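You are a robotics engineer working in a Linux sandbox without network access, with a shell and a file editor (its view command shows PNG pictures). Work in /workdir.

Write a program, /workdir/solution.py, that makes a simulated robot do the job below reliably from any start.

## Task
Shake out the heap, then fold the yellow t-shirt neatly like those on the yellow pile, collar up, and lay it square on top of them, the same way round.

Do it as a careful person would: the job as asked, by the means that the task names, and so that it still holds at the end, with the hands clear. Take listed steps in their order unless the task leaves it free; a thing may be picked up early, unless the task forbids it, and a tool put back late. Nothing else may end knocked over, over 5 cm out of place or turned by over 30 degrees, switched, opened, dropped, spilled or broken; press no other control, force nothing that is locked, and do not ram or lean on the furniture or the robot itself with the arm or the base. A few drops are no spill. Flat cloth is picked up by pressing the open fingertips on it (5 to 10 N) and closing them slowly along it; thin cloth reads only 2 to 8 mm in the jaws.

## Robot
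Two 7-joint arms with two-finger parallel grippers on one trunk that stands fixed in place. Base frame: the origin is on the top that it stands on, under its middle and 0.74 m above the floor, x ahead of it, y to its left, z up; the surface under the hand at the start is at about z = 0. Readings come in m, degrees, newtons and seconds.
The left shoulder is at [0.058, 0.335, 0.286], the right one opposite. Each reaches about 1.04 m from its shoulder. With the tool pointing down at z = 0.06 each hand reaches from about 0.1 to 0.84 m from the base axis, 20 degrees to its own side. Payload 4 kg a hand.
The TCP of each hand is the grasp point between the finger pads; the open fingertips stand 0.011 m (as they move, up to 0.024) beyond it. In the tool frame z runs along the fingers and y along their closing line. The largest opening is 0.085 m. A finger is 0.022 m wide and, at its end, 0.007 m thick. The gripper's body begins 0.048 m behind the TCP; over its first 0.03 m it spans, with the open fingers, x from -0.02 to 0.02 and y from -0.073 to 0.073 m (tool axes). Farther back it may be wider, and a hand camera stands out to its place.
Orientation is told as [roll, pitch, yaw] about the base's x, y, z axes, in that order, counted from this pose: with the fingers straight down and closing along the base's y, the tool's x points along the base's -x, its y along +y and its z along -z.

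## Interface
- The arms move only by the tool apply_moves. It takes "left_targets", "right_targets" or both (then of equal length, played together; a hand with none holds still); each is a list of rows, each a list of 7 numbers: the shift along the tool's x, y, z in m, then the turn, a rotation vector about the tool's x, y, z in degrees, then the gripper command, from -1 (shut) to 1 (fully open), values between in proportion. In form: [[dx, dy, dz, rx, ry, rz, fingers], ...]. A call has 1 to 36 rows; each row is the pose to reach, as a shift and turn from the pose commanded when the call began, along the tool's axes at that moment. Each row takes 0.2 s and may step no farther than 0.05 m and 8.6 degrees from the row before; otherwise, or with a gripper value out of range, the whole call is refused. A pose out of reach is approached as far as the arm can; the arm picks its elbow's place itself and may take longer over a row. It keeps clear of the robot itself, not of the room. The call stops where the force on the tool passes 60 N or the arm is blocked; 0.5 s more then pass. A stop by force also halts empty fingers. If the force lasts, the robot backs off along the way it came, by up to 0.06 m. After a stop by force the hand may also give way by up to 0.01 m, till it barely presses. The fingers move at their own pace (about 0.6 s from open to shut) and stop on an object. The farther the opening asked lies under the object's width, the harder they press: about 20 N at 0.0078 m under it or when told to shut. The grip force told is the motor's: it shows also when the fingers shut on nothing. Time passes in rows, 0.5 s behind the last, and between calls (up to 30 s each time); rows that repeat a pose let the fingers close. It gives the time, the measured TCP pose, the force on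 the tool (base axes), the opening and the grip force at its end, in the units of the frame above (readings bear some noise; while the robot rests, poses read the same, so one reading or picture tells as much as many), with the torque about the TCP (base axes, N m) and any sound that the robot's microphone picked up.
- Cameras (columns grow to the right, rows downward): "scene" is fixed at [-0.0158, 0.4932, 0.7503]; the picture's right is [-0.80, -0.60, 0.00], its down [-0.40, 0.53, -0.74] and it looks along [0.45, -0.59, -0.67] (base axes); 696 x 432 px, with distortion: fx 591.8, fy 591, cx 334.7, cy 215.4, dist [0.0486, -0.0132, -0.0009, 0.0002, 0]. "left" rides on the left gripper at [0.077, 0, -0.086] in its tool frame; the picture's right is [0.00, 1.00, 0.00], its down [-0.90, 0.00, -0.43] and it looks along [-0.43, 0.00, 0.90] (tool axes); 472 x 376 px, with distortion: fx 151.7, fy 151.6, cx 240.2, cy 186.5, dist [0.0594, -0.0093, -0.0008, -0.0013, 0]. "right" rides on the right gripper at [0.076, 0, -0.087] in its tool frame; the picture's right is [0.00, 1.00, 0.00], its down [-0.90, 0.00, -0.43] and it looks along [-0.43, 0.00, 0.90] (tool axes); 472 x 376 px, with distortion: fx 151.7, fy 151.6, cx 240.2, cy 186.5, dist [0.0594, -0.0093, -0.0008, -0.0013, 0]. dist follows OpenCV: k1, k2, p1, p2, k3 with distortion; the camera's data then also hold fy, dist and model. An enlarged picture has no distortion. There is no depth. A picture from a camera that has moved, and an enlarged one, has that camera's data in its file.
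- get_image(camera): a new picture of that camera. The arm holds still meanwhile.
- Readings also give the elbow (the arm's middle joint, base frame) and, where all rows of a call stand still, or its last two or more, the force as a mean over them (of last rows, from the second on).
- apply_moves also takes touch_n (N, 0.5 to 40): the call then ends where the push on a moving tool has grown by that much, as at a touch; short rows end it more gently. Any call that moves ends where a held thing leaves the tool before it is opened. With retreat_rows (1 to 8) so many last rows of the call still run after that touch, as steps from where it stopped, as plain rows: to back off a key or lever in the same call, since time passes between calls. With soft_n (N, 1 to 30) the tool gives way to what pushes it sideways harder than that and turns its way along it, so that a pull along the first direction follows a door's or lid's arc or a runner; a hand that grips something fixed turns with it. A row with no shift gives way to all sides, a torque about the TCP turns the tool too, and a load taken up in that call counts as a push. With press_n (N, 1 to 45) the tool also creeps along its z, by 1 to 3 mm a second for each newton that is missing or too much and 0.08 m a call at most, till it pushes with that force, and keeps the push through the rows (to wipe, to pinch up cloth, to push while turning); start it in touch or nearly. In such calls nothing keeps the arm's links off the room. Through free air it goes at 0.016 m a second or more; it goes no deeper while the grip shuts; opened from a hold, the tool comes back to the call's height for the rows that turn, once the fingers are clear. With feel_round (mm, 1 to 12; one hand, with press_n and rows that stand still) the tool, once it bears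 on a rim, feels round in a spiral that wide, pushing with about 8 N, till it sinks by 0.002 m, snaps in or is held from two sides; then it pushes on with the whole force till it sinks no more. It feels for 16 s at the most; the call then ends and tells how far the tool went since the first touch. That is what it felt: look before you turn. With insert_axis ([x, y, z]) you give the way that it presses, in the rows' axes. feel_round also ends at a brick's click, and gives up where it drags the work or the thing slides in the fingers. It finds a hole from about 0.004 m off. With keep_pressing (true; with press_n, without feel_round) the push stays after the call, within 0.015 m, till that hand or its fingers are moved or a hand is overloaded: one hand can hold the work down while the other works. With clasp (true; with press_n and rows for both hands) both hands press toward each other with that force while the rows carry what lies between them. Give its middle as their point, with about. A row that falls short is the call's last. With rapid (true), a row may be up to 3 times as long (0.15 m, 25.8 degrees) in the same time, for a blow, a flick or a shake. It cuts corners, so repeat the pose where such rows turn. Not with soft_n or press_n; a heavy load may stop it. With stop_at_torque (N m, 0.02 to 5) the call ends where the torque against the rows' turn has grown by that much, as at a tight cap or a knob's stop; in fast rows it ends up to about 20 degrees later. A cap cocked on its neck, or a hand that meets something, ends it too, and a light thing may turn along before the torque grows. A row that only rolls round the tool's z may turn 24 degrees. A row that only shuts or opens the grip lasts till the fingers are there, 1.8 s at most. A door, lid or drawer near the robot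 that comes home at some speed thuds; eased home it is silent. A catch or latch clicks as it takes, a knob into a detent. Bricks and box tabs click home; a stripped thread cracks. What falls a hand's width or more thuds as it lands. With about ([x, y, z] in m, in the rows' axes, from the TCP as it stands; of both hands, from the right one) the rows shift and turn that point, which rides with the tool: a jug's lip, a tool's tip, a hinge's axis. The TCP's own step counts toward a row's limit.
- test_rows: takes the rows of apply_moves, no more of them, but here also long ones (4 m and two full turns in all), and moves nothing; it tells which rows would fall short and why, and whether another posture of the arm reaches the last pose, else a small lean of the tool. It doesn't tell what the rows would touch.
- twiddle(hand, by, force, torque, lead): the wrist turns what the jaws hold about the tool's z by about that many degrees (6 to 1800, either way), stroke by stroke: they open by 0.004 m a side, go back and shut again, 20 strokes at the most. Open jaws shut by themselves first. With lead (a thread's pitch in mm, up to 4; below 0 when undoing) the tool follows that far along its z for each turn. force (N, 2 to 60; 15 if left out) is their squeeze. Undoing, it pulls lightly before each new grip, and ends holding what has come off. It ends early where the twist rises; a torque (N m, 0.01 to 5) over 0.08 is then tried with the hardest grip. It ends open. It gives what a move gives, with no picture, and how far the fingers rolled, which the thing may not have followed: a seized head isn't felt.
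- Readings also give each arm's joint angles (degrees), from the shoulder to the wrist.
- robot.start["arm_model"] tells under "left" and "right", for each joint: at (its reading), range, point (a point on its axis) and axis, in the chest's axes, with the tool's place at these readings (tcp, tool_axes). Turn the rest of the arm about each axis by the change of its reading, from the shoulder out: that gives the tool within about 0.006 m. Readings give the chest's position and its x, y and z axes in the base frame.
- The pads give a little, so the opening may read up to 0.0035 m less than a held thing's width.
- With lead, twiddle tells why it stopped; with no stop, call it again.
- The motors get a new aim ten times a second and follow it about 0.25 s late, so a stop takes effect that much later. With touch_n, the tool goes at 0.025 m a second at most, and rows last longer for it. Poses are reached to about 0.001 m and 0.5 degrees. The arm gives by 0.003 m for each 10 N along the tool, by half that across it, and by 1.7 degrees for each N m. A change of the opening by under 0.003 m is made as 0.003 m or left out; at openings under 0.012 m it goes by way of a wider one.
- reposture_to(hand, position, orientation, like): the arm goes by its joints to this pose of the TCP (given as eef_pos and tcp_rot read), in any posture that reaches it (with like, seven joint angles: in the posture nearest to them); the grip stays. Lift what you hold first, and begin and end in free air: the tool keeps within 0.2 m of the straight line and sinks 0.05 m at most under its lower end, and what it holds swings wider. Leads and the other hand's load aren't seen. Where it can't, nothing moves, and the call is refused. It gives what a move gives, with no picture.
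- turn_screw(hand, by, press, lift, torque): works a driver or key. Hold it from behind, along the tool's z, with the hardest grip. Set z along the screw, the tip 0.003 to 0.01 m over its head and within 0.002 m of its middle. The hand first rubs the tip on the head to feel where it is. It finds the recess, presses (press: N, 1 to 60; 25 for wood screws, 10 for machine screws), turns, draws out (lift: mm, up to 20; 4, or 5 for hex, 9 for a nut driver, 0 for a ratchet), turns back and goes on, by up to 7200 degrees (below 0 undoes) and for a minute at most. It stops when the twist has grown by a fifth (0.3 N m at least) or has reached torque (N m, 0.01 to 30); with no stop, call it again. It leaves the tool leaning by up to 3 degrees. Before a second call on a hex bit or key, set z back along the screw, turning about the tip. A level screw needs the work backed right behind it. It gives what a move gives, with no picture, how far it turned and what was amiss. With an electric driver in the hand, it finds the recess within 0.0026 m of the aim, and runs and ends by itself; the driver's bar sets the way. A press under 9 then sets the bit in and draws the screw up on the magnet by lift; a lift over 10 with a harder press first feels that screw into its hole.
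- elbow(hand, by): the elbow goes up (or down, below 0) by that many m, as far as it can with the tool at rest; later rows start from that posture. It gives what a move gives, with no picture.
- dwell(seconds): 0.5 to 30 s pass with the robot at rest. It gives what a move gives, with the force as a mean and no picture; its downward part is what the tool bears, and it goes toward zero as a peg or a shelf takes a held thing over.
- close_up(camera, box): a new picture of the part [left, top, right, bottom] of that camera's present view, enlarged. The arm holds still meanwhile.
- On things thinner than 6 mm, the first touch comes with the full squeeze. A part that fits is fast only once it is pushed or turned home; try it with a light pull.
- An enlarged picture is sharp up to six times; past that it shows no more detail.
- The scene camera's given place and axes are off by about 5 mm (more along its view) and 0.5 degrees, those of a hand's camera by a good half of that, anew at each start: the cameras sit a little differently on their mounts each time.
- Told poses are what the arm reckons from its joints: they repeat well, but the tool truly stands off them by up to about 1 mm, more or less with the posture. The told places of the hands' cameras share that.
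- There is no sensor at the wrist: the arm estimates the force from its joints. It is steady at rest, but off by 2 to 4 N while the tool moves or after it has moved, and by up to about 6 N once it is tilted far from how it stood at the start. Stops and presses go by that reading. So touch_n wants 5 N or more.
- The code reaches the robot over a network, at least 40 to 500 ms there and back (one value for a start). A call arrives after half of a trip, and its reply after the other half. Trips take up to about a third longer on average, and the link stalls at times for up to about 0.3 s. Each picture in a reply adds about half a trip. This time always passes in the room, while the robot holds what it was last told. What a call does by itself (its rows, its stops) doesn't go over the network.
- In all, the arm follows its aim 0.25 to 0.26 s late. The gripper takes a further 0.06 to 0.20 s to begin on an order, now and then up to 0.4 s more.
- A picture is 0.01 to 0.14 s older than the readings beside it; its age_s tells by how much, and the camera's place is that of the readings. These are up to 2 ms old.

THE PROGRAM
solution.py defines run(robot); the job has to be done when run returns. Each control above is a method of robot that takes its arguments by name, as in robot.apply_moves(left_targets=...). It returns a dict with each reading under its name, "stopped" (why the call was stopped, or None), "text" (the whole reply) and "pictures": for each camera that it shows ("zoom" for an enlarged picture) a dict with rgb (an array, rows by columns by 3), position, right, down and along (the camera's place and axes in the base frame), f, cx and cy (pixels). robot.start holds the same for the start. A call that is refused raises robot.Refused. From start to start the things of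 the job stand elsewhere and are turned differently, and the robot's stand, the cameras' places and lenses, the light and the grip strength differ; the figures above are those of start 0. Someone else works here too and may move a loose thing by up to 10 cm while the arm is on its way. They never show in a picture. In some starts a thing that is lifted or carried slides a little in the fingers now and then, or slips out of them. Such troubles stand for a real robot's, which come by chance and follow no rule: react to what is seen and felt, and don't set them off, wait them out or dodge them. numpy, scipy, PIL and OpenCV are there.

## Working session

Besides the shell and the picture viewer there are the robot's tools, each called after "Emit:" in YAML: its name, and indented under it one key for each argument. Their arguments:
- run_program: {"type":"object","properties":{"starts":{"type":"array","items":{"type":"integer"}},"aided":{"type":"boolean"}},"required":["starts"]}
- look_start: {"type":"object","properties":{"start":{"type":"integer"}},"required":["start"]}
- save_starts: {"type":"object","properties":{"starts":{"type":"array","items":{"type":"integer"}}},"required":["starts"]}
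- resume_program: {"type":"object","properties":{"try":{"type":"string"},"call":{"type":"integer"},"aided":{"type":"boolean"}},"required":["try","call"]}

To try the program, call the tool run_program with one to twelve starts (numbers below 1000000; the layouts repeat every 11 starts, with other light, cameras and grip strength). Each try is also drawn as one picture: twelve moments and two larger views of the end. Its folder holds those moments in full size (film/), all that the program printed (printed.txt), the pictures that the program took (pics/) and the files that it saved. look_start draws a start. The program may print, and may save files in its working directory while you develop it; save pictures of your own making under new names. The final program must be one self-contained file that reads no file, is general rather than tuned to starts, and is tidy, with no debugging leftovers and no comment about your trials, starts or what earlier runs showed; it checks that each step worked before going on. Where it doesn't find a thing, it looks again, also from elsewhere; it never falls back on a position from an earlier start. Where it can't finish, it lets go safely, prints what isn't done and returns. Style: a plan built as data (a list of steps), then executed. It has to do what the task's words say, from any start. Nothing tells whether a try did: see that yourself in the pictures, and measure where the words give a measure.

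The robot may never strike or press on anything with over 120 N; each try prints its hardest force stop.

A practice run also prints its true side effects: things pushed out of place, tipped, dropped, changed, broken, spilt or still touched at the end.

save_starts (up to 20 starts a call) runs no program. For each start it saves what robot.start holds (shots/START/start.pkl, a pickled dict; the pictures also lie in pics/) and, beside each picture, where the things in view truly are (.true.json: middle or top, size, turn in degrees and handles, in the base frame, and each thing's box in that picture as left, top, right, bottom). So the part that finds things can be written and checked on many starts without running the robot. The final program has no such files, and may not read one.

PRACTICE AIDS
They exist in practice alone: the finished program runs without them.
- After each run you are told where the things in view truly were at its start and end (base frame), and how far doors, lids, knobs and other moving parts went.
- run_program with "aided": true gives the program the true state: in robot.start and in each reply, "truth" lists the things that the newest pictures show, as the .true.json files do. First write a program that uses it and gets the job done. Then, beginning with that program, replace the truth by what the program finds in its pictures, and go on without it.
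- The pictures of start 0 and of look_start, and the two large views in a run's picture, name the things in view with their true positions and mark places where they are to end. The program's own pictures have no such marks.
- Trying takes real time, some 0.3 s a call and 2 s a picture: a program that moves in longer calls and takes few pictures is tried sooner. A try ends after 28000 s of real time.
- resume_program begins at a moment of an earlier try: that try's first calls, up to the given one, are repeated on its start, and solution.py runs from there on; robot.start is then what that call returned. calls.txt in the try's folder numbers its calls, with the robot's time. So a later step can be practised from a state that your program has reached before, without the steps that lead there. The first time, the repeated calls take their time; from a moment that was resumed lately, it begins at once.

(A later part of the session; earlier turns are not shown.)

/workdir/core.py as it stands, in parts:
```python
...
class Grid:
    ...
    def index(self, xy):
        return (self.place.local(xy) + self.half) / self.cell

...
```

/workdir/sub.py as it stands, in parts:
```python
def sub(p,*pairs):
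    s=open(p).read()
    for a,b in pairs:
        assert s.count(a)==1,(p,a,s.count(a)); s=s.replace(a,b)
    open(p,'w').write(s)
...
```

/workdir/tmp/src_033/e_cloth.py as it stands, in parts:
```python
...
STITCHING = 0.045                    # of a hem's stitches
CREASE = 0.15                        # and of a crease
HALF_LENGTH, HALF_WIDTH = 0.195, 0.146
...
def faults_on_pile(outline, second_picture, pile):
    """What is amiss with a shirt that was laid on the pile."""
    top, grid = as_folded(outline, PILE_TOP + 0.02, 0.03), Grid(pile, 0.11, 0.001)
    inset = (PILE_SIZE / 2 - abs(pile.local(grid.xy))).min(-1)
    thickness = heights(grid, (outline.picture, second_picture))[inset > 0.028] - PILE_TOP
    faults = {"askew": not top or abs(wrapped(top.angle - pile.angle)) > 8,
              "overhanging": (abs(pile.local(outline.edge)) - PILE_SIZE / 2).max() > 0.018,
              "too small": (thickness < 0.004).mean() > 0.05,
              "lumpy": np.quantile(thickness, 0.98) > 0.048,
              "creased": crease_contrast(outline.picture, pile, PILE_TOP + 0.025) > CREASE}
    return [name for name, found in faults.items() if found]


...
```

```bash
cd /workdir; cat src/i_job.py; cat fake.py; cat fk.sh; cat t_lay.py
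```

```text
# ---------------------------------------------------------------- the job

# Where the hands look round from: x, distance from the middle, turn and forward lean.
STATIONS = vec((0.3, 0.24, 120, 0), (0.3, 0.24, 50, 0), (0.3, 0.26, 0, 26), (0.3, 0.17, 0, 26),
               (0.23, 0.215, 0, 26))
EASY, HARDEST = 70, 900              # costs of holds
MOST_LIFTS = 20
HEAP_GRIPS = (Grip(opening=0.055, floor=0.033, press=0), Grip(opening=0.055, floor=0.02, press=0), Grip())


class Job:
    """What is known of the room and the shirt, and the steps that change it."""

    def __init__(self, robot):
        self.arms = Handler(robot)
        self.pile = self.layout = None
        self.centre = None           # where the shirt is thought to be
        self.left_at = None          # the points at which it was last let go
        self.shirt = None            # its place, once it lies flat
        self.bundle = None           # and once it is folded
        self.outline = None          # its outline at the last look
        self.carried = None          # the hold on it, and the stops that are to lay it on the pile
        self.surveys = 0
        self.last_try = False        # whether the present step cannot be tried again

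    def survey(self):
        arms = self.arms
        start, pictures = arms.poses(), []
        arms.go([arms.above(0.34)])
        self.surveys += 1
        for x, y, turn, lean in STATIONS + (self.surveys - 1) * vec(-0.02, 0.06, 15, 0):
            arms.go([{hand: aim(vec(x, y * SIDES[hand]), 0.43, 180 + np.sign(start[hand, 3] - 180) * turn,
                                (0.01, 0.01, 10, 8, 8), (lean, 0)) for hand in (0, 1)}])
            pictures += [arms.picture(hand) for hand in (0, 1)]
        arms.errors = mounting_errors(pictures)
        pictures = [corrected(picture, arms.errors[k % 2]) for k, picture in enumerate(pictures)]
        things = yellow_things(pictures)
        points = np.concatenate([surface_points(pictures[4 + hand::2]) for hand in (0, 1)])
        arms.room = Room(pictures, points, np.any(things, 0))
        outlines = sorted((arms.look(MAP.xy[thing].mean(0), 0.17, 0.03) for thing in things[:2]),
                          key=Outline.squareness)
        pile = len(outlines) == 2 and as_folded(outlines[1], PILE_TOP, 0.04)
        if not pile:
            raise Trouble("the pile and the heap were not both found")
        self.centre = outlines[0].centre
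        self.set_pile(pile)

    def set_pile(self, pile):
        self.pile = pile
        self.arms.room.set_pile(pile)
        if not self.layout or length(pile.centre - self.layout.pile.centre) > 0.03:
            self.layout = Layout(self.arms.room, pile)

    def look(self, radius=0.29, z=0.005):
        """The shirt's outline. A shirt that is nowhere beside the pile is taken to be on it."""
        try:
            outline = self.arms.look(self.centre, radius, z, self.pile)
        except Unseen:
            self.centre = self.pile.centre
            raise
        if has_moved(self.pile, self.arms.overview, outline):
            with contextlib.suppress(Trouble):
                self.find_pile_again()
                outline = self.arms.look(self.centre, radius, z, self.pile)
        self.centre = outline.centre
        return outline

    def take(self, *choices):
        """Takes hold for the easiest haul of the first list of hauls that has an easy one.

        Gives the haul, the hold, and the stops that take the cloth up and lay it down.
        """
        tried = []
        for hauls in choices:
            tried += [(best_hold(haul, self.arms.room), haul) for haul in hauls]
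            hold, haul = min(tried, key=lambda pair: pair[0].cost)
            if hold.cost < EASY:
                break
        if hold.cost > HARDEST:
            raise Trouble("the cloth lies where the hands cannot take it")
        return (haul, hold, *haul.way(self.arms.take(haul.points, haul.grip, hold), hold.hands))

    def shake_and_lay(self, haul, hold, up, down):
        """Lifts the shirt, stretches it if two hands hold it, shakes it and lays it down again."""
        arms = self.arms
        self.centre = up[-1].points.mean(0)
        arms.carry(up, hold)
        if haul.span:
            down = widened(down, min(arms.stretch(haul.span), span_of(down[0].points)))
        arms.shake(hold.hands)
        arms.carry(down, hold)
        self.left_at, self.bundle = arms.gripped(hold), None
        self.centre = (down[0].points + down[-1].points).mean(0) / 2
        arms.let_go(hold.hands)

    def lift(self, *choices):
        """Does the easiest of some hauls, with a shake. Gives the haul that it chose."""
        haul, *rest = self.take(*choices)
        self.shake_and_lay(haul, *rest)
        return haul

    def by_one(self, points, grip=Grip(), depth=0.5):
        return [trailing(point, grip, self.layout.zone, side, depth) for point in points for side in SIDES]

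    def shake_out(self):
        """Lifts the shirt by its middle, from the table or from the pile, and shakes it."""
        for grip in HEAP_GRIPS:
            if length(self.centre - self.pile.centre) < 0.08:
                grip = Grip(floor=PILE_TOP + 0.005)
            try:
                self.lift(self.by_one([self.centre], grip, 0.45))
                return
            except Trouble:
                self.put_down()
                with contextlib.suppress(Unseen):
                    self.look(0.2, 0.03)
        raise Trouble("the heap was not caught")

    def open_further(self, outline, history):
        """Lifts the shirt by two far tips; by one if it is bunched or two have gained nothing."""
        history.append((len(self.left_at), outline.area))
        hands, areas = zip(*history)
        far = outline.inside(outline.farthest(length(outline.edge - self.left_at.mean(0))))
        tips = vec(*(outline.inside(tip) for tip in next_tips(outline, self.left_at)))
        bunched = hands[-1] == 1 and hands[-2:] != (1, 1) and span_of(tips) < 0.37
        stuck = hands[-3:] == (2, 2, 2) and areas[-1] < 1.08 * areas[-3]
        if bunched or stuck:
            self.lift(self.by_one([far]), self.by_one(tips))
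        else:
            depth = abs((outline.edge - tips[0]) @ across(unit(tips[0] - tips[1]))).max()
            self.lift([by_tips(tips, outline.centre, self.layout.zone, np.clip(depth + 0.05, 0.32, 0.41))],
                      self.by_one(tips))

    def spread(self):
        """Works the shirt open until it lies flat and face down where it can be folded."""
        history, face = [], None
        lays = rumpled = mishaps = 0     # lays by the hem in a row, bad ones among them, failed lifts
        for _ in range(MOST_LIFTS):
            outline = self.look()
            hem = find_hem(outline)
            shirt = hem and open_shirt(outline, hem)
            face = face_of(outline, shirt) if shirt else face
            flat = shirt and lies_flat(outline, shirt)
            rumpled = 0 if flat or not lays else rumpled + (1 if outline.area > 0.8 * SHIRT_AREA else 2)
            try:
                if hem and mishaps < 2 and (rumpled < 2 or shirt and face):
                    cost, haul = self.layout.hem_lay(outline, hem, face)
                    cost += 3 * 5 ** lays
                    if flat and lays and face == 0 and self.layout.folding_now(outline, shirt) < cost:
                        self.shirt, self.outline = shirt, outline
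                        return
                    if shirt and face:
                        turning_cost, turning = self.layout.turn(outline, shirt)
                        if turning_cost < cost:
                            face, haul = 0, turning
                    haul = self.lift([haul], [haul._replace(grip=Grip())])
                    lays, history = 0 if haul.grip.outward is None else lays + 1, []
                else:
                    face, lays = None, 0
                    self.open_further(outline, history)
                mishaps = 0
            except Trouble:
                if mishaps == 3:
                    raise
                face, lays, mishaps = None, 0, mishaps + 1
                self.put_down()
        raise Trouble("the shirt did not come open")

    def fold(self, *hauls):
        """Does the first of some folds that is easy."""
        _, hold, up, down = self.take(*([haul] for haul in hauls))
        self.arms.carry(up + down, hold, speed=0.6, rest=1)
        self.arms.check_hold(hold.hands)
        self.arms.let_go(hold.hands)

    def fold_side(self, side):
        edges = (steady_extent(self.outline, self.shirt, 1, SIDE_GRIPS) * side).max(1)
        self.fold(*(side_fold(self.shirt, side, np.clip(edges, HALF_WIDTH - 0.025, farthest))
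                    for farthest in (0.25, SIDE_EDGES[1])))

    def check_sides(self, *sides):
        self.outline = self.look(0.24)
        if not all(folded_to(self.outline, self.shirt, side) for side in sides):
            raise Trouble("a side is not folded straight")

    def fold_in_half(self):
        strip = centred(self.outline, self.shirt, np.linspace(-0.18, 0.12, 16))
        grips = steady_extent(self.outline, strip, 1, vec(0.14))[0, ::-1] - SIDES * 0.014
        self.fold(half_fold(strip, grips, steady_extent(self.outline, strip, 0, grips)[:, 1]))
        self.centre = strip.at(-0.1)

    def check_folded(self):
        self.outline = self.look(0.17, 0.012)
        self.bundle = as_folded(self.outline, 0.02, 0.03)
        if not self.bundle or abs(wrapped(self.bundle.angle - self.shirt.angle - 180)) > 20:
            raise Trouble("the shirt is not folded neatly")

    def find_pile_again(self):
        for radius in (0.15, 0.25):
            pile = as_folded(self.arms.look(self.pile.centre, radius, 0.03, self.bundle), PILE_TOP, 0.04)
            if pile:
                self.set_pile(pile)
                return
        raise Trouble("the pile is not to be seen")

    def take_up(self):
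        arms = self.arms
        hem = steady_extent(self.outline, self.bundle, 0, SIDES * STRIP_GRIP)[:, 1]
        _, hold, up, down = self.take([transfer(self.bundle, self.pile, hem)])
        for stops in (up[:2], up[2:] + down[:1]):
            arms.carry(stops, hold, rest=3)
            arms.check_hold(hold.hands, THINNEST if self.last_try else BOTH_HALVES)
        self.carried = hold, down[1:]

    def lay_on_pile(self):
        arms, (hold, down) = self.arms, self.carried
        self.centre = self.pile.centre
        arms.carry(down, hold, speed=0.55)
        arms.let_go(hold.hands, 0.04)

    def check_pile(self):
        outline = self.arms.look(self.centre, 0.17, PILE_TOP + 0.015)
        faults = faults_on_pile(outline, self.arms.look_again(self.centre, 0.17), self.pile)
        if faults:
            raise Trouble("the shirt on the pile is " + " and ".join(faults))

    def put_down(self):
        """Lays what the hands still hold across the free table, and opens them."""
        arms = self.arms
        shut = [hand for hand in (0, 1) if arms.opening[hand] == 0]
        with contextlib.suppress(Trouble, arms.robot.Refused):
            for hand in shut:
                if arms.width(hand) >= THINNEST and arms.poses()[hand, 2] > 0.1:
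                    arms.play([arms.poses()] * 3, arms.openings([1 - hand], 0.04), [1 - hand])
                    arms.go([{hand: Aim(arms.poses()[hand], CARRYING), 1 - hand: aside(1 - hand)}])
                    hold = Hold(0, (hand,), (None,))
                    haul = self.by_one(arms.gripped(hold))[hand]
                    up, down = haul.way(haul.points, hold.hands)
                    self.shake_and_lay(haul, hold, up[1:], down)
                    return
        with contextlib.suppress(Trouble, arms.robot.Refused):
            arms.let_go(tuple(shut) or (0, 1))
        arms.untwist()


# A step, and the steps to go back to when it fails for the first time, the second time and so on.
Step = namedtuple("Step", "name action arguments fallbacks")
SURVEY = "find the pile and the heap"
SHAKE = "shake out the heap"
SPREAD = "spread the shirt face down"
ONE_SIDE = "see that one side is folded"
BOTH_SIDES = "see that both sides are folded"
FOLDED = "see that the shirt is folded"
FIND = "find the pile again"
PLAN = [
    Step(SURVEY, Job.survey, (), [SURVEY] * 2),
    Step(SHAKE, Job.shake_out, (), [SHAKE] * 2),
    Step(SPREAD, Job.spread, (), [SHAKE] * 3),
    Step("fold in one side", Job.fold_side, (1,), [SPREAD, SPREAD, SHAKE] * 2),
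    Step(ONE_SIDE, Job.check_sides, (1,), [SPREAD, SPREAD, SHAKE] * 2),
    Step("fold in the other side", Job.fold_side, (-1,), [ONE_SIDE, SPREAD, SHAKE] * 2),
    Step(BOTH_SIDES, Job.check_sides, (1, -1), [SPREAD, SPREAD, SHAKE] * 2),
    Step("fold the collar down to the hem", Job.fold_in_half, (), [BOTH_SIDES, BOTH_SIDES, SHAKE] * 2),
    Step(FOLDED, Job.check_folded, (), [SPREAD, SPREAD, SHAKE] * 2),
    Step(FIND, Job.find_pile_again, (), [FIND] * 2),
    Step("take up the folded shirt", Job.take_up, (), [FOLDED, FOLDED, SHAKE] * 2),
    Step("lay it on the pile", Job.lay_on_pile, (), [SHAKE] * 3),
    Step("see that it lies smooth and square", Job.check_pile, (), [SHAKE] * 4),
]


def run(robot):
    job, names, index = Job(robot), [step.name for step in PLAN], 0
    fallbacks = [list(step.fallbacks) for step in PLAN]
    while index < len(PLAN):
        step, job.last_try = PLAN[index], not fallbacks[index]
        try:
            step.action(job, *step.arguments)
            index += 1
        except (Trouble, robot.Refused) as trouble:
            job.put_down()
            if job.last_try:
                print(f"Not done: {', '.join(names[index:])} ({trouble}).")
                return
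            index = names.index(fallbacks[index].pop(0))
"""offline kinematic stand-in: checks code paths and strain"""
import sys,os,pickle; sys.path.insert(0,'/workdir')
D='/workdir/tmp/fake'+sys.argv[1]; os.makedirs(D,exist_ok=True); os.chdir(D)
import core,hooks
from core import *
from hooks import log,R
import kin
LIM=vec(175,126,175,145,175,117,175)
def jac(h,q):
    tcp,ax,P,A=kin.fk(h,q); return tcp,ax,np.r_[np.cross(A,tcp-P).T,A.T]
def ik(h,q,p,A,n=3):
    q=np.array(q,float)
    for it in range(n):
        t,ax,J=jac(h,q); e=np.r_[p-t,Rotation.from_matrix(A.T@ax).as_rotvec()]
        d=np.degrees(J.T@np.linalg.solve(J@J.T+1e-5*np.eye(6),e)); free=(abs(q+d)<LIM-2)|(q*d<0); J=J*free
        d=np.degrees(J.T@np.linalg.solve(J@J.T+1e-5*np.eye(6),e)); q=np.clip(q+d*min(1,25/abs(d).max()),-LIM,LIM)
    return q
class Fake:
    class Refused(Exception): pass
    def __init__(s):
        s.t=0; s.axes=[tool_axes(vec(0,0,0,180,0,0))]*2; s.tcp=[vec(.3,.24,.43),vec(.3,-.24,.43)]; s.w=[.085,.085]; s.poly=None
        s.q=[ik(h,vec(20,-10,0,95,0,95,0),s.tcp[h],s.axes[h],20) for h in (0,1)]
        s.start=s.read(); s.start.update({'arm_model':kin.M,'chest position':[0,0,.2859]})
    def read(s,text=''):
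        r={'stopped':None,'text':text,'time_s':round(s.t,1)}
        for h,n in enumerate(HANDS):
            A=s.axes[h]; r[n+'_eef_pos']=s.tcp[h].tolist(); r[n+'_tcp_rot']=Rotation.from_matrix(A.T*vec(-1,1,-1)).as_euler('xyz',degrees=True).tolist()
            r[n+'_gripper_width']=max(s.w[h],.007); r[n+'_wrist_force']=[0,0,0]; r[n+'_elbow']=kin.fk(h,s.q[h])[2][3].tolist()
            r[n+'_joint angles']=s.q[h].tolist()
        return r
    def apply_moves(s,rapid=False,**kw):
        rows={h:np.array(kw[n+'_targets']) for h,n in enumerate(HANDS) if kw.get(n+'_targets')}; k=3 if rapid else 1
        for h,r in rows.items():
            assert len(r)<=36
            rot=Rotation.from_rotvec(np.r_[[[0,0,0]],r[:,3:6]],degrees=True); st=np.degrees((rot[:-1].inv()*rot[1:]).magnitude()).max(); sh=length(np.diff(np.r_[[[0,0,0]],r[:,:3]],axis=0)).max()
            if st>8.6*k or sh>.05*k: raise s.Refused(f'step {st:.1f} {sh:.3f}')
        P0,A0=list(s.tcp),list(s.axes); s.t+=.8
        for i in range(len(r)):
            s.t+=.2
            for h,r in rows.items():
                p=P0[h]+r[i,:3]@A0[h]; A=Rotation.from_rotvec(r[i,3:6],degrees=True).as_matrix().T@A0[h]
                Am=(Rotation.from_matrix([s.axes[h],A]).mean()).as_matrix()
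                q=ik(h,ik(h,s.q[h],(p+s.tcp[h])/2,Am,3),p,A,5)
                if abs(kin.fk(h,q)[1]-A).max()>.04 or length(kin.fk(h,q)[0]-p)>.004: return s.read(f'{HANDS[h]} hand out of reach row {i} J{np.argmax(abs(q)-LIM)+1} {R(q,0)}')
                s.q[h],s.tcp[h],s.axes[h]=q,p,A; s.w[h]=(r[i,6]+1)*.0425
        return s.read()
    def elbow(s,hand,by):
        h=HANDS.index(hand); z=lambda q:kin.fk(h,q)[2][3][2]; goal=z(s.q[h])+by; s.t+=3
        for _ in range(80):
            nv=np.linalg.svd(jac(h,s.q[h])[2])[2][-1]; q=max((ik(h,s.q[h]+nv*d,s.tcp[h],s.axes[h],1) for d in (3,-3)),key=z)
            if z(q)<=z(s.q[h]) or z(s.q[h])>goal or (abs(q)>LIM).any(): break
            s.q[h]=q
        return s.read()
    def reposture_to(s,hand,position,orientation,like):
        h=HANDS.index(hand); s.q[h]=ik(h,like,s.tcp[h],s.axes[h],30); s.t+=8; return s.read()
    def cam(s,h):
        A=s.axes[h]; return dict(position=s.tcp[h]+vec(.077,0,-.086)@A,right=A[1],down=unit(vec(-.9,0,-.43))@A,along=unit(vec(-.43,0,.9))@A,f=151.7,cx=240,cy=186,rgb=np.full((376,472,3),90,'u1'))
    def get_image(s,camera): return {'pictures':{camera:s.cam(HANDS.index(camera))}}
    def close_up(s,camera,box):
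        c=s.cam(HANDS.index(camera)); k=min(472/(box[2]-box[0]),376/(box[3]-box[1])); c.update(f=c['f']*k,cx=236+(c['cx']-(box[0]+box[2])/2)*k,cy=188+(c['cy']-(box[1]+box[3])/2)*k)
        for poly in s.poly:
            u,v,_=project(c,raised(poly,0.005)); cv2.fillPoly(c['rgb'],[np.c_[u,v].round().astype('i4')],(200,150,30))
        return {'pictures':{'zoom':c}}
def shirt(p):
    half=[(-0.195,0.146),(0.035,0.146),(0.02,0.19),(0.105,0.235),(0.155,0.122),(0.195,0.05)]
    return np.array([p.at(a,b) for a,b in half]+[p.at(a,-b) for a,b in half[::-1]])
def rect(p,a0,a1,b): return np.array([p.at(a0,b),p.at(a1,b),p.at(a1,-b),p.at(a0,-b)])
if __name__=='__main__':
    hooks.install(); OS=core.open_shirt; rooms=pickle.load(open('/workdir/tmp/rooms.pkl','rb'))
    for k in map(int,sys.argv[1:]):
      for face in (0,1):
        if os.path.exists('log.txt'): os.remove('log.txt')
        room,pile,heap=rooms[k]; f=Fake(); job=Job(hooks.Spy(f)); job.arms.room=room; job.pile=Place(*pile); job.centre=heap; job.layout=L=pickle.load(open(f'/workdir/tmp/lay{k}.pkl','rb')); z=L.zone
        f.poly=[rect(Place(heap,0),-.07,.07,.07)]; n=[0]; F=[face]; lay=job.lift
        core.face_of=lambda o,p: F[0]; core.open_shirt=lambda o,h: OS(o,h) if hemlaid[0] else None; hemlaid=[0]
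        def lay2(*c):
            h=c[0][0]
            hemlaid[0]=h.grip.outward is not None; turn=h.span==.43; F[0]^=turn
            lay(*c); n[0]+=1
            if n[0]<=1: p=rect(z,.03,.11,.17)
            if n[0]==2: p=rect(z,.03,.11,.22)
            if n[0]==3: p=np.array([z.at(.13,.22),z.at(.13,-.22),z.at(-.14,.05)])
            if n[0]==4: p=shirt(Place(z.at(-.02),z.angle))
            if n[0]>4: p=job.left_at; b=bearing(job.centre-p.mean(0)); p=shirt(Place(p.mean(0)+toward(b)*.11,b+180) if turn else Place(p.mean(0)+toward(b)*.175,b))
            f.poly=[p]
        job.lift=lay2; core.folded_to=lambda *a:True; core.as_folded=lambda o,z,t: job.pile if z>.03 else Place(job.shirt.at(-.1),job.shirt.angle+180)
        core.faults_on_pile=lambda *a:[]; core.has_moved=lambda *a:False
        try:
            keep=f.poly; f.poly=[rect(job.pile,-.09,.09,.09)]+keep; job.arms.go([{h:aim(vec(.23,.215*SIDES[h]),.43,180,FIXED,(26,0)) for h in (0,1)}]); [job.arms.look(c,.17,.03) for c in (job.pile.centre,heap)[::1-2*face]]; f.poly=keep
            job.shake_out(); job.spread(); job.fold_side(1); job.check_sides(1); job.fold_side(-1); job.check_sides(1); f.poly=[rect(job.shirt,-.195,0,.09),rect(job.pile,-.09,.09,.09)]; job.fold_in_half(); job.check_folded(); job.take_up(); job.lay_on_pile(); job.check_pile(); res='ok'
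        except (Trouble,Fake.Refused) as e: res=repr(e)
        print('layout',k,'face',face,'t',round(f.t),'lays',n[0],res,flush=True); os.system(f"cp log.txt ../fake_{k}_{face}.txt; grep -E '^> take|strain|drift|^!|out of reach|elbow|repos' log.txt | cut -c1-170 | grep -B1 -E 'strain|drift|^!|out of|elbow|repos' | grep -v '^--' | sed -E 's/ l \\[.*//'")
export OMP_NUM_THREADS=1 OPENBLAS_NUM_THREADS=1
python3 fake.py 0 1 2 3 4 5 > tmp/fa.txt 2>&1 & python3 fake.py 6 7 8 9 10 > tmp/fb.txt 2>&1; wait; cat tmp/fa.txt tmp/fb.txt | grep -E '^layout|strain ([3-9]|[0-9][0-9])|out of|Error' | cut -c1-160 | awk '!(s[$0]++)'
import sys,pickle,time
from core import *
from tools import montage
rooms=pickle.load(open('tmp/rooms.pkl','rb')); outs=[]
def px(xy): i=MAP.index(xy); return np.round(np.stack([320-i[...,1],320-i[...,0]],-1)*1.5).astype('i4')
def draw(vis,p,col):
    half=[(-0.195,0.146),(0.035,0.146),(0.02,0.2),(0.105,0.235),(0.155,0.122),(0.195,0.05)]
    pts=np.array([p.at(a,b) for a,b in half]+[p.at(a,-b) for a,b in half[::-1]]); cv2.polylines(vis,[px(pts)],True,col,1)
def one(k):
    room,pile,heap=rooms[k]; pile=Place(*pile); t=time.time(); L=Layout(room,pile); pickle.dump(L,open(f'tmp/lay{k}.pkl','wb'))
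    s=f'{k} {time.time()-t:.0f}s n{len(L.places)} zone {L.zone.centre.round(2)} {L.zone.angle} cramp {L.cramping(L.zone).item():.0f} tips {best_hold(by_tips(L.zone.at(TIP_LINE,SIDES*.205),L.zone.centre,L.zone),room).cost:.0f}'
    vis=np.zeros(room.table.shape+(3,),'u1'); vis[room.from_clutter>0]=(70,90,70); vis[room.from_walls<0]=(60,60,120); vis[room.from_tall<0]=(0,0,255)
    vis=cv2.resize(vis[::-1,::-1],None,fx=1.5,fy=1.5); draw(vis,L.zone,(255,255,255))
    for o,col in ((0,(0,255,255)),(1,(255,0,255))):
        cs=L.hems[o]+L.flat[0]; i=cs.argmin(); p=L.places[i]; s+=f' | o{o} {cs.min():.0f} up{(L.hems[o]+L.flat[1]).min():.0f} {p.centre.round(2)} {p.angle}'; draw(vis,p,col)
        hs=[side_fold(p, side) for side in SIDES]+[half_fold(p), transfer(Place(p.at(-.105),p.angle+180), pile)]
        s+=f' cr{L.cramping(p).item():.0f} hem{L.hems[o,i]:.0f} sh{L.sleeves[o,i]:.0f} '+str([round(best_hold(h,room).cost) for h in hs])
    cv2.arrowedLine(vis,px(pile.centre),px(pile.at(0.1)),(0,255,255))
    for q in SHOULDERS: cv2.circle(vis,px(q[:2]),15,(255,255,255))
    cv2.putText(vis,str(k),(45,70),0,.6,(255,255,255))
    return s,vis[50:310,40:400]
if __name__=='__main__':
    import multiprocessing as mp
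    res=mp.Pool(2).map(one,[int(a) for a in sys.argv[1:]] or sorted(rooms),1)
    for s,_ in res: print(s)
    montage([v for _,v in res],'tmp/m.png',4,1)
```

```bash
cd /workdir; export OMP_NUM_THREADS=1 OPENBLAS_NUM_THREADS=1
cat > ed.py <<'E'
from sub import *
sub('src/e_cloth.py',('np.quantile(thickness, 0.98) > 0.048','np.quantile(thickness, 0.98) > 0.045'),('CREASE = 0.15 ','CREASE = 0.16 '))
sub('fake.py',("            f.poly=[p]\n","            f.poly=[p]; return h\n"))
E
python3 ed.py; ./build.sh; time python3 t_lay.py
```

```text
0 22s n18 zone [ 0.48 -0.02] 30 cramp 7 tips 6 | o0 92 up95 [0.53 0.02] 270 cr4 hem14 sh55 [15, 3, 16, 280] | o1 29 up119 [ 0.38 -0.12] 210 cr4 hem1 sh12 [9, 1, 10, 4]
1 29s n18 zone [0.43 0.21] 315 cramp 3 tips 11 | o0 126 up141 [0.45 0.26] 30 cr2 hem20 sh7566 [1, 0, 61, 42] | o1 58 up208 [0.33 0.16] 225 cr10 hem5 sh8 [1, 2, 22, 17]
2 24s n18 zone [0.47 0.16] 315 cramp 0 tips 2 | o0 27 up65 [0.46 0.09] 90 cr1 hem7 sh8 [3, 5, 7, 5] | o1 23 up70 [0.48 0.13] 105 cr1 hem7 sh14 [2, 3, 6, 4]
3 23s n18 zone [0.49 0.19] 165 cramp 0 tips 2 | o0 46 up83 [0.51 0.16] 105 cr1 hem22 sh21 [3, 11, 6, 4] | o1 33 up94 [0.51 0.16] 105 cr1 hem9 sh630 [3, 11, 6, 4]
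4 18s n18 zone [ 0.47 -0.01] 180 cramp 0 tips 5 | o0 57 up95 [0.46 0.03] 270 cr0 hem6 sh50 [5, 3, 6, 36] | o1 22 up79 [ 0.35 -0.08] 225 cr4 hem3 sh7 [3, 2, 6, 4]
5 22s n18 zone [0.46 0.37] 345 cramp 0 tips 5 | o0 128 up114 [0.52 0.12] 285 cr19 hem4 sh197 [83, 4, 7, 707] | o1 35 up144 [ 0.49 -0.07] 180 cr3 hem5 sh15 [6, 2, 15, 3]
6 25s n18 zone [ 0.43 -0.09] 285 cramp 45 tips 10 | o0 279 up313 [ 0.35 -0.11] 60 cr34 hem16 sh687 [15, 24, 18, 171] | o1 115 up351 [ 0.37 -0.09] 195 cr31 hem4 sh676 [28, 5, 42, 4]
7 19s n18 zone [ 0.36 -0.02] 195 cramp 8 tips 7 | o0 53 up101 [ 0.3  -0.06] 255 cr8 hem10 sh12 [5, 7, 5, 19] | o1 43 up104 [ 0.34 -0.07] 210 cr0 hem5 sh9 [2, 2, 20, 13]
8 23s n18 zone [ 0.43 -0.05] 285 cramp 5 tips 7 | o0 69 up108 [ 0.44 -0.04] 285 cr8 hem6 sh5 [6, 4, 30, 16] | o1 46 up131 [ 0.38 -0.05] 195 cr9 hem1 sh15 [2, 2, 25, 6]
9 26s n18 zone [0.34 0.21] 135 cramp 0 tips 2 | o0 79 up88 [0.41 0.23] 120 cr0 hem33 sh23 [7, 17, 14, 9] | o1 52 up109 [0.41 0.23] 120 cr0 hem5 sh162 [7, 17, 14, 9]
10 24s n18 zone [ 0.44 -0.08] 285 cramp 41 tips 12 | o0 92 up165 [ 0.25 -0.07] 255 cr15 hem6 sh27 [11, 45, 12, 12] | o1 50 up167 [ 0.39 -0.07] 195 cr11 hem3 sh145 [8, 1, 23, 5]
real	2m24.630s
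user	4m28.650s
sys	0m0.175s
```

```bash
cd /workdir; time bash fk.sh
```

```text
layout 0 face 0 t 256 lays 6 ok
layout 0 face 1 t 287 lays 7 ok
layout 1 face 0 t 253 lays 5 ok
layout 1 face 1 t 340 lays 8 ok
layout 2 face 0 t 260 lays 5 ok
layout 2 face 1 t 325 lays 7 ok
layout 3 face 0 t 256 lays 5 ok
layout 3 face 1 t 315 lays 7 ok
layout 4 face 0 t 209 lays 5 ok
layout 4 face 1 t 280 lays 7 ok
layout 5 face 0 t 265 lays 6 ok
  strain 6.2 apartL 25 at 4.7 of 7 [[0.403, -0.066, 0.065, 178.151, 3.433, 29.745], [0.67, -0.017, 0.034, 175.036, 12.246, 24.909]]
layout 5 face 1 t 305 lays 8 ok
  strain 3.1 bend- 7 at 12.3 of 14 [[0.237, 0.012, 0.031, 118.75, 22.548, 13.41], [0.427, -0.317, 0.032, 194.672, 10.199, -1.2]]
layout 6 face 0 t 243 lays 5 ok
layout 6 face 1 t 399 lays 10 ok
  strain 3.4 bend- 6 at 0.3 of 10 [[0.683, 0.144, 0.023, 141.132, 26.404, -13.19], [0.27, 0.032, 0.023, 240.554, 0.228, 0.014]]
  strain 5.2 clutterR0 165 at 11.0 of 12 [[0.213, -0.093, 0.007, 109.704, 0.002, -0.007], [0.276, -0.331, 0.008, 185.569, -12.454, -2.139]]
  strain 5.2 clutterR0 165 at 16.0 of 17 [[0.213, -0.093, 0.007, 109.724, -0.162, 0.457], [0.276, -0.332, 0.008, 181.616, -17.759, -2.0]]
  strain 5.2 clutterR0 165 at 21.0 of 22 [[0.213, -0.093, 0.007, 109.053, -1.615, 4.724], [0.276, -0.331, 0.008, 203.61, -18.253, -9.191]]
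  strain 5.2 clutterR0 165 at 11.0 of 12 [[0.213, -0.093, 0.007, 109.71, 0.002, -0.008], [0.277, -0.33, 0.008, 187.14, -12.248, -2.422]]
  strain 5.2 clutterR0 165 at 16.0 of 17 [[0.213, -0.093, 0.007, 109.646, -0.174, 0.491], [0.277, -0.33, 0.008, 188.878, -16.853, -3.538]]
  strain 5.2 clutterR0 165 at 21.0 of 22 [[0.213, -0.093, 0.007, 109.412, -1.658, 4.753], [0.277, -0.33, 0.008, 199.203, -17.998, -7.362]]
layout 7 face 0 t 233 lays 5 ok
  strain 3.1 tallR11 192 at 12.3 of 14 [[0.479, 0.123, 0.035, 194.761, 6.631, -25.428], [0.546, -0.126, 0.037, 196.928, -8.615, 13.006]]
layout 7 face 1 t 291 lays 7 ok
  strain 4.7 tallR6 187 at 8.3 of 14 [[0.102, -0.075, 0.176, 95.0, -3.365, -8.416], [0.431, -0.265, 0.187, 171.847, 17.455, -12.781]]
  strain 4.1 tallR6 187 at 11.7 of 20 [[0.092, -0.093, 0.195, 95.4, -3.471, -8.359], [0.421, -0.283, 0.201, 183.389, 8.179, -21.943]]
  strain 3.5 tallR6 187 at 15.3 of 25 [[0.098, -0.082, 0.184, 95.589, -6.01, -9.083], [0.427, -0.272, 0.195, 176.034, 18.137, -13.57]]
layout 8 face 0 t 249 lays 5 ok
layout 8 face 1 t 301 lays 7 ok
layout 9 face 0 t 241 lays 5 ok
layout 9 face 1 t 311 lays 7 ok
layout 10 face 0 t 268 lays 6 ok
layout 10 face 1 t 374 lays 9 ok
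  strain 5.2 clutterR0 165 at 11.0 of 12 [[0.223, -0.084, 0.007, 111.346, 0.002, -0.007], [0.287, -0.321, 0.008, 187.21, -11.499, -2.375]]
  strain 5.2 clutterR0 165 at 16.0 of 17 [[0.223, -0.084, 0.007, 111.459, -0.312, 0.801], [0.287, -0.321, 0.008, 187.164, -16.436, -2.642]]
  strain 5.2 clutterR0 165 at 21.0 of 22 [[0.223, -0.084, 0.007, 110.567, -1.874, 5.043], [0.287, -0.321, 0.008, 210.328, -16.843, -10.929]]
  strain 5.2 clutterR0 165 at 11.0 of 12 [[0.222, -0.084, 0.007, 111.131, 0.002, -0.007], [0.287, -0.321, 0.008, 188.244, -11.392, -2.547]]
  strain 5.2 clutterR0 165 at 16.0 of 17 [[0.222, -0.084, 0.007, 111.088, -0.317, 0.829], [0.287, -0.321, 0.008, 198.589, -14.753, -5.879]]
  strain 5.2 clutterR0 165 at 21.0 of 22 [[0.222, -0.084, 0.007, 110.352, -1.865, 5.077], [0.287, -0.321, 0.008, 210.52, -16.84, -10.964]]
real	2m45.054s
user	4m59.172s
sys	0m1.635s
```

```bash
cd /workdir; export OMP_NUM_THREADS=1 OPENBLAS_NUM_THREADS=1
cat > ed.py <<'E'
from sub import *
sub('src/i_job.py',("""            index = names.index(fallbacks[index].pop(0))
""","""            index = names.index(fallbacks[index].pop(0))
            print(f"Could not {step.name} ({trouble}). Going back to: {names[index]}.")
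"""))
E
python3 ed.py; ./build.sh; awk 'length>112{print FILENAME": "FNR": "length}' core.py; python3 -m pyflakes core.py 2>&1 | head; grep -n "open(\|import os\|truth" core.py; cp core.py solution.py; rm -rf tmp/src_035; cp -r src tmp/src_035
```

```text
core.py: 235: 114
core.py: 1220: 113
python3.13: No module named pyflakes
```

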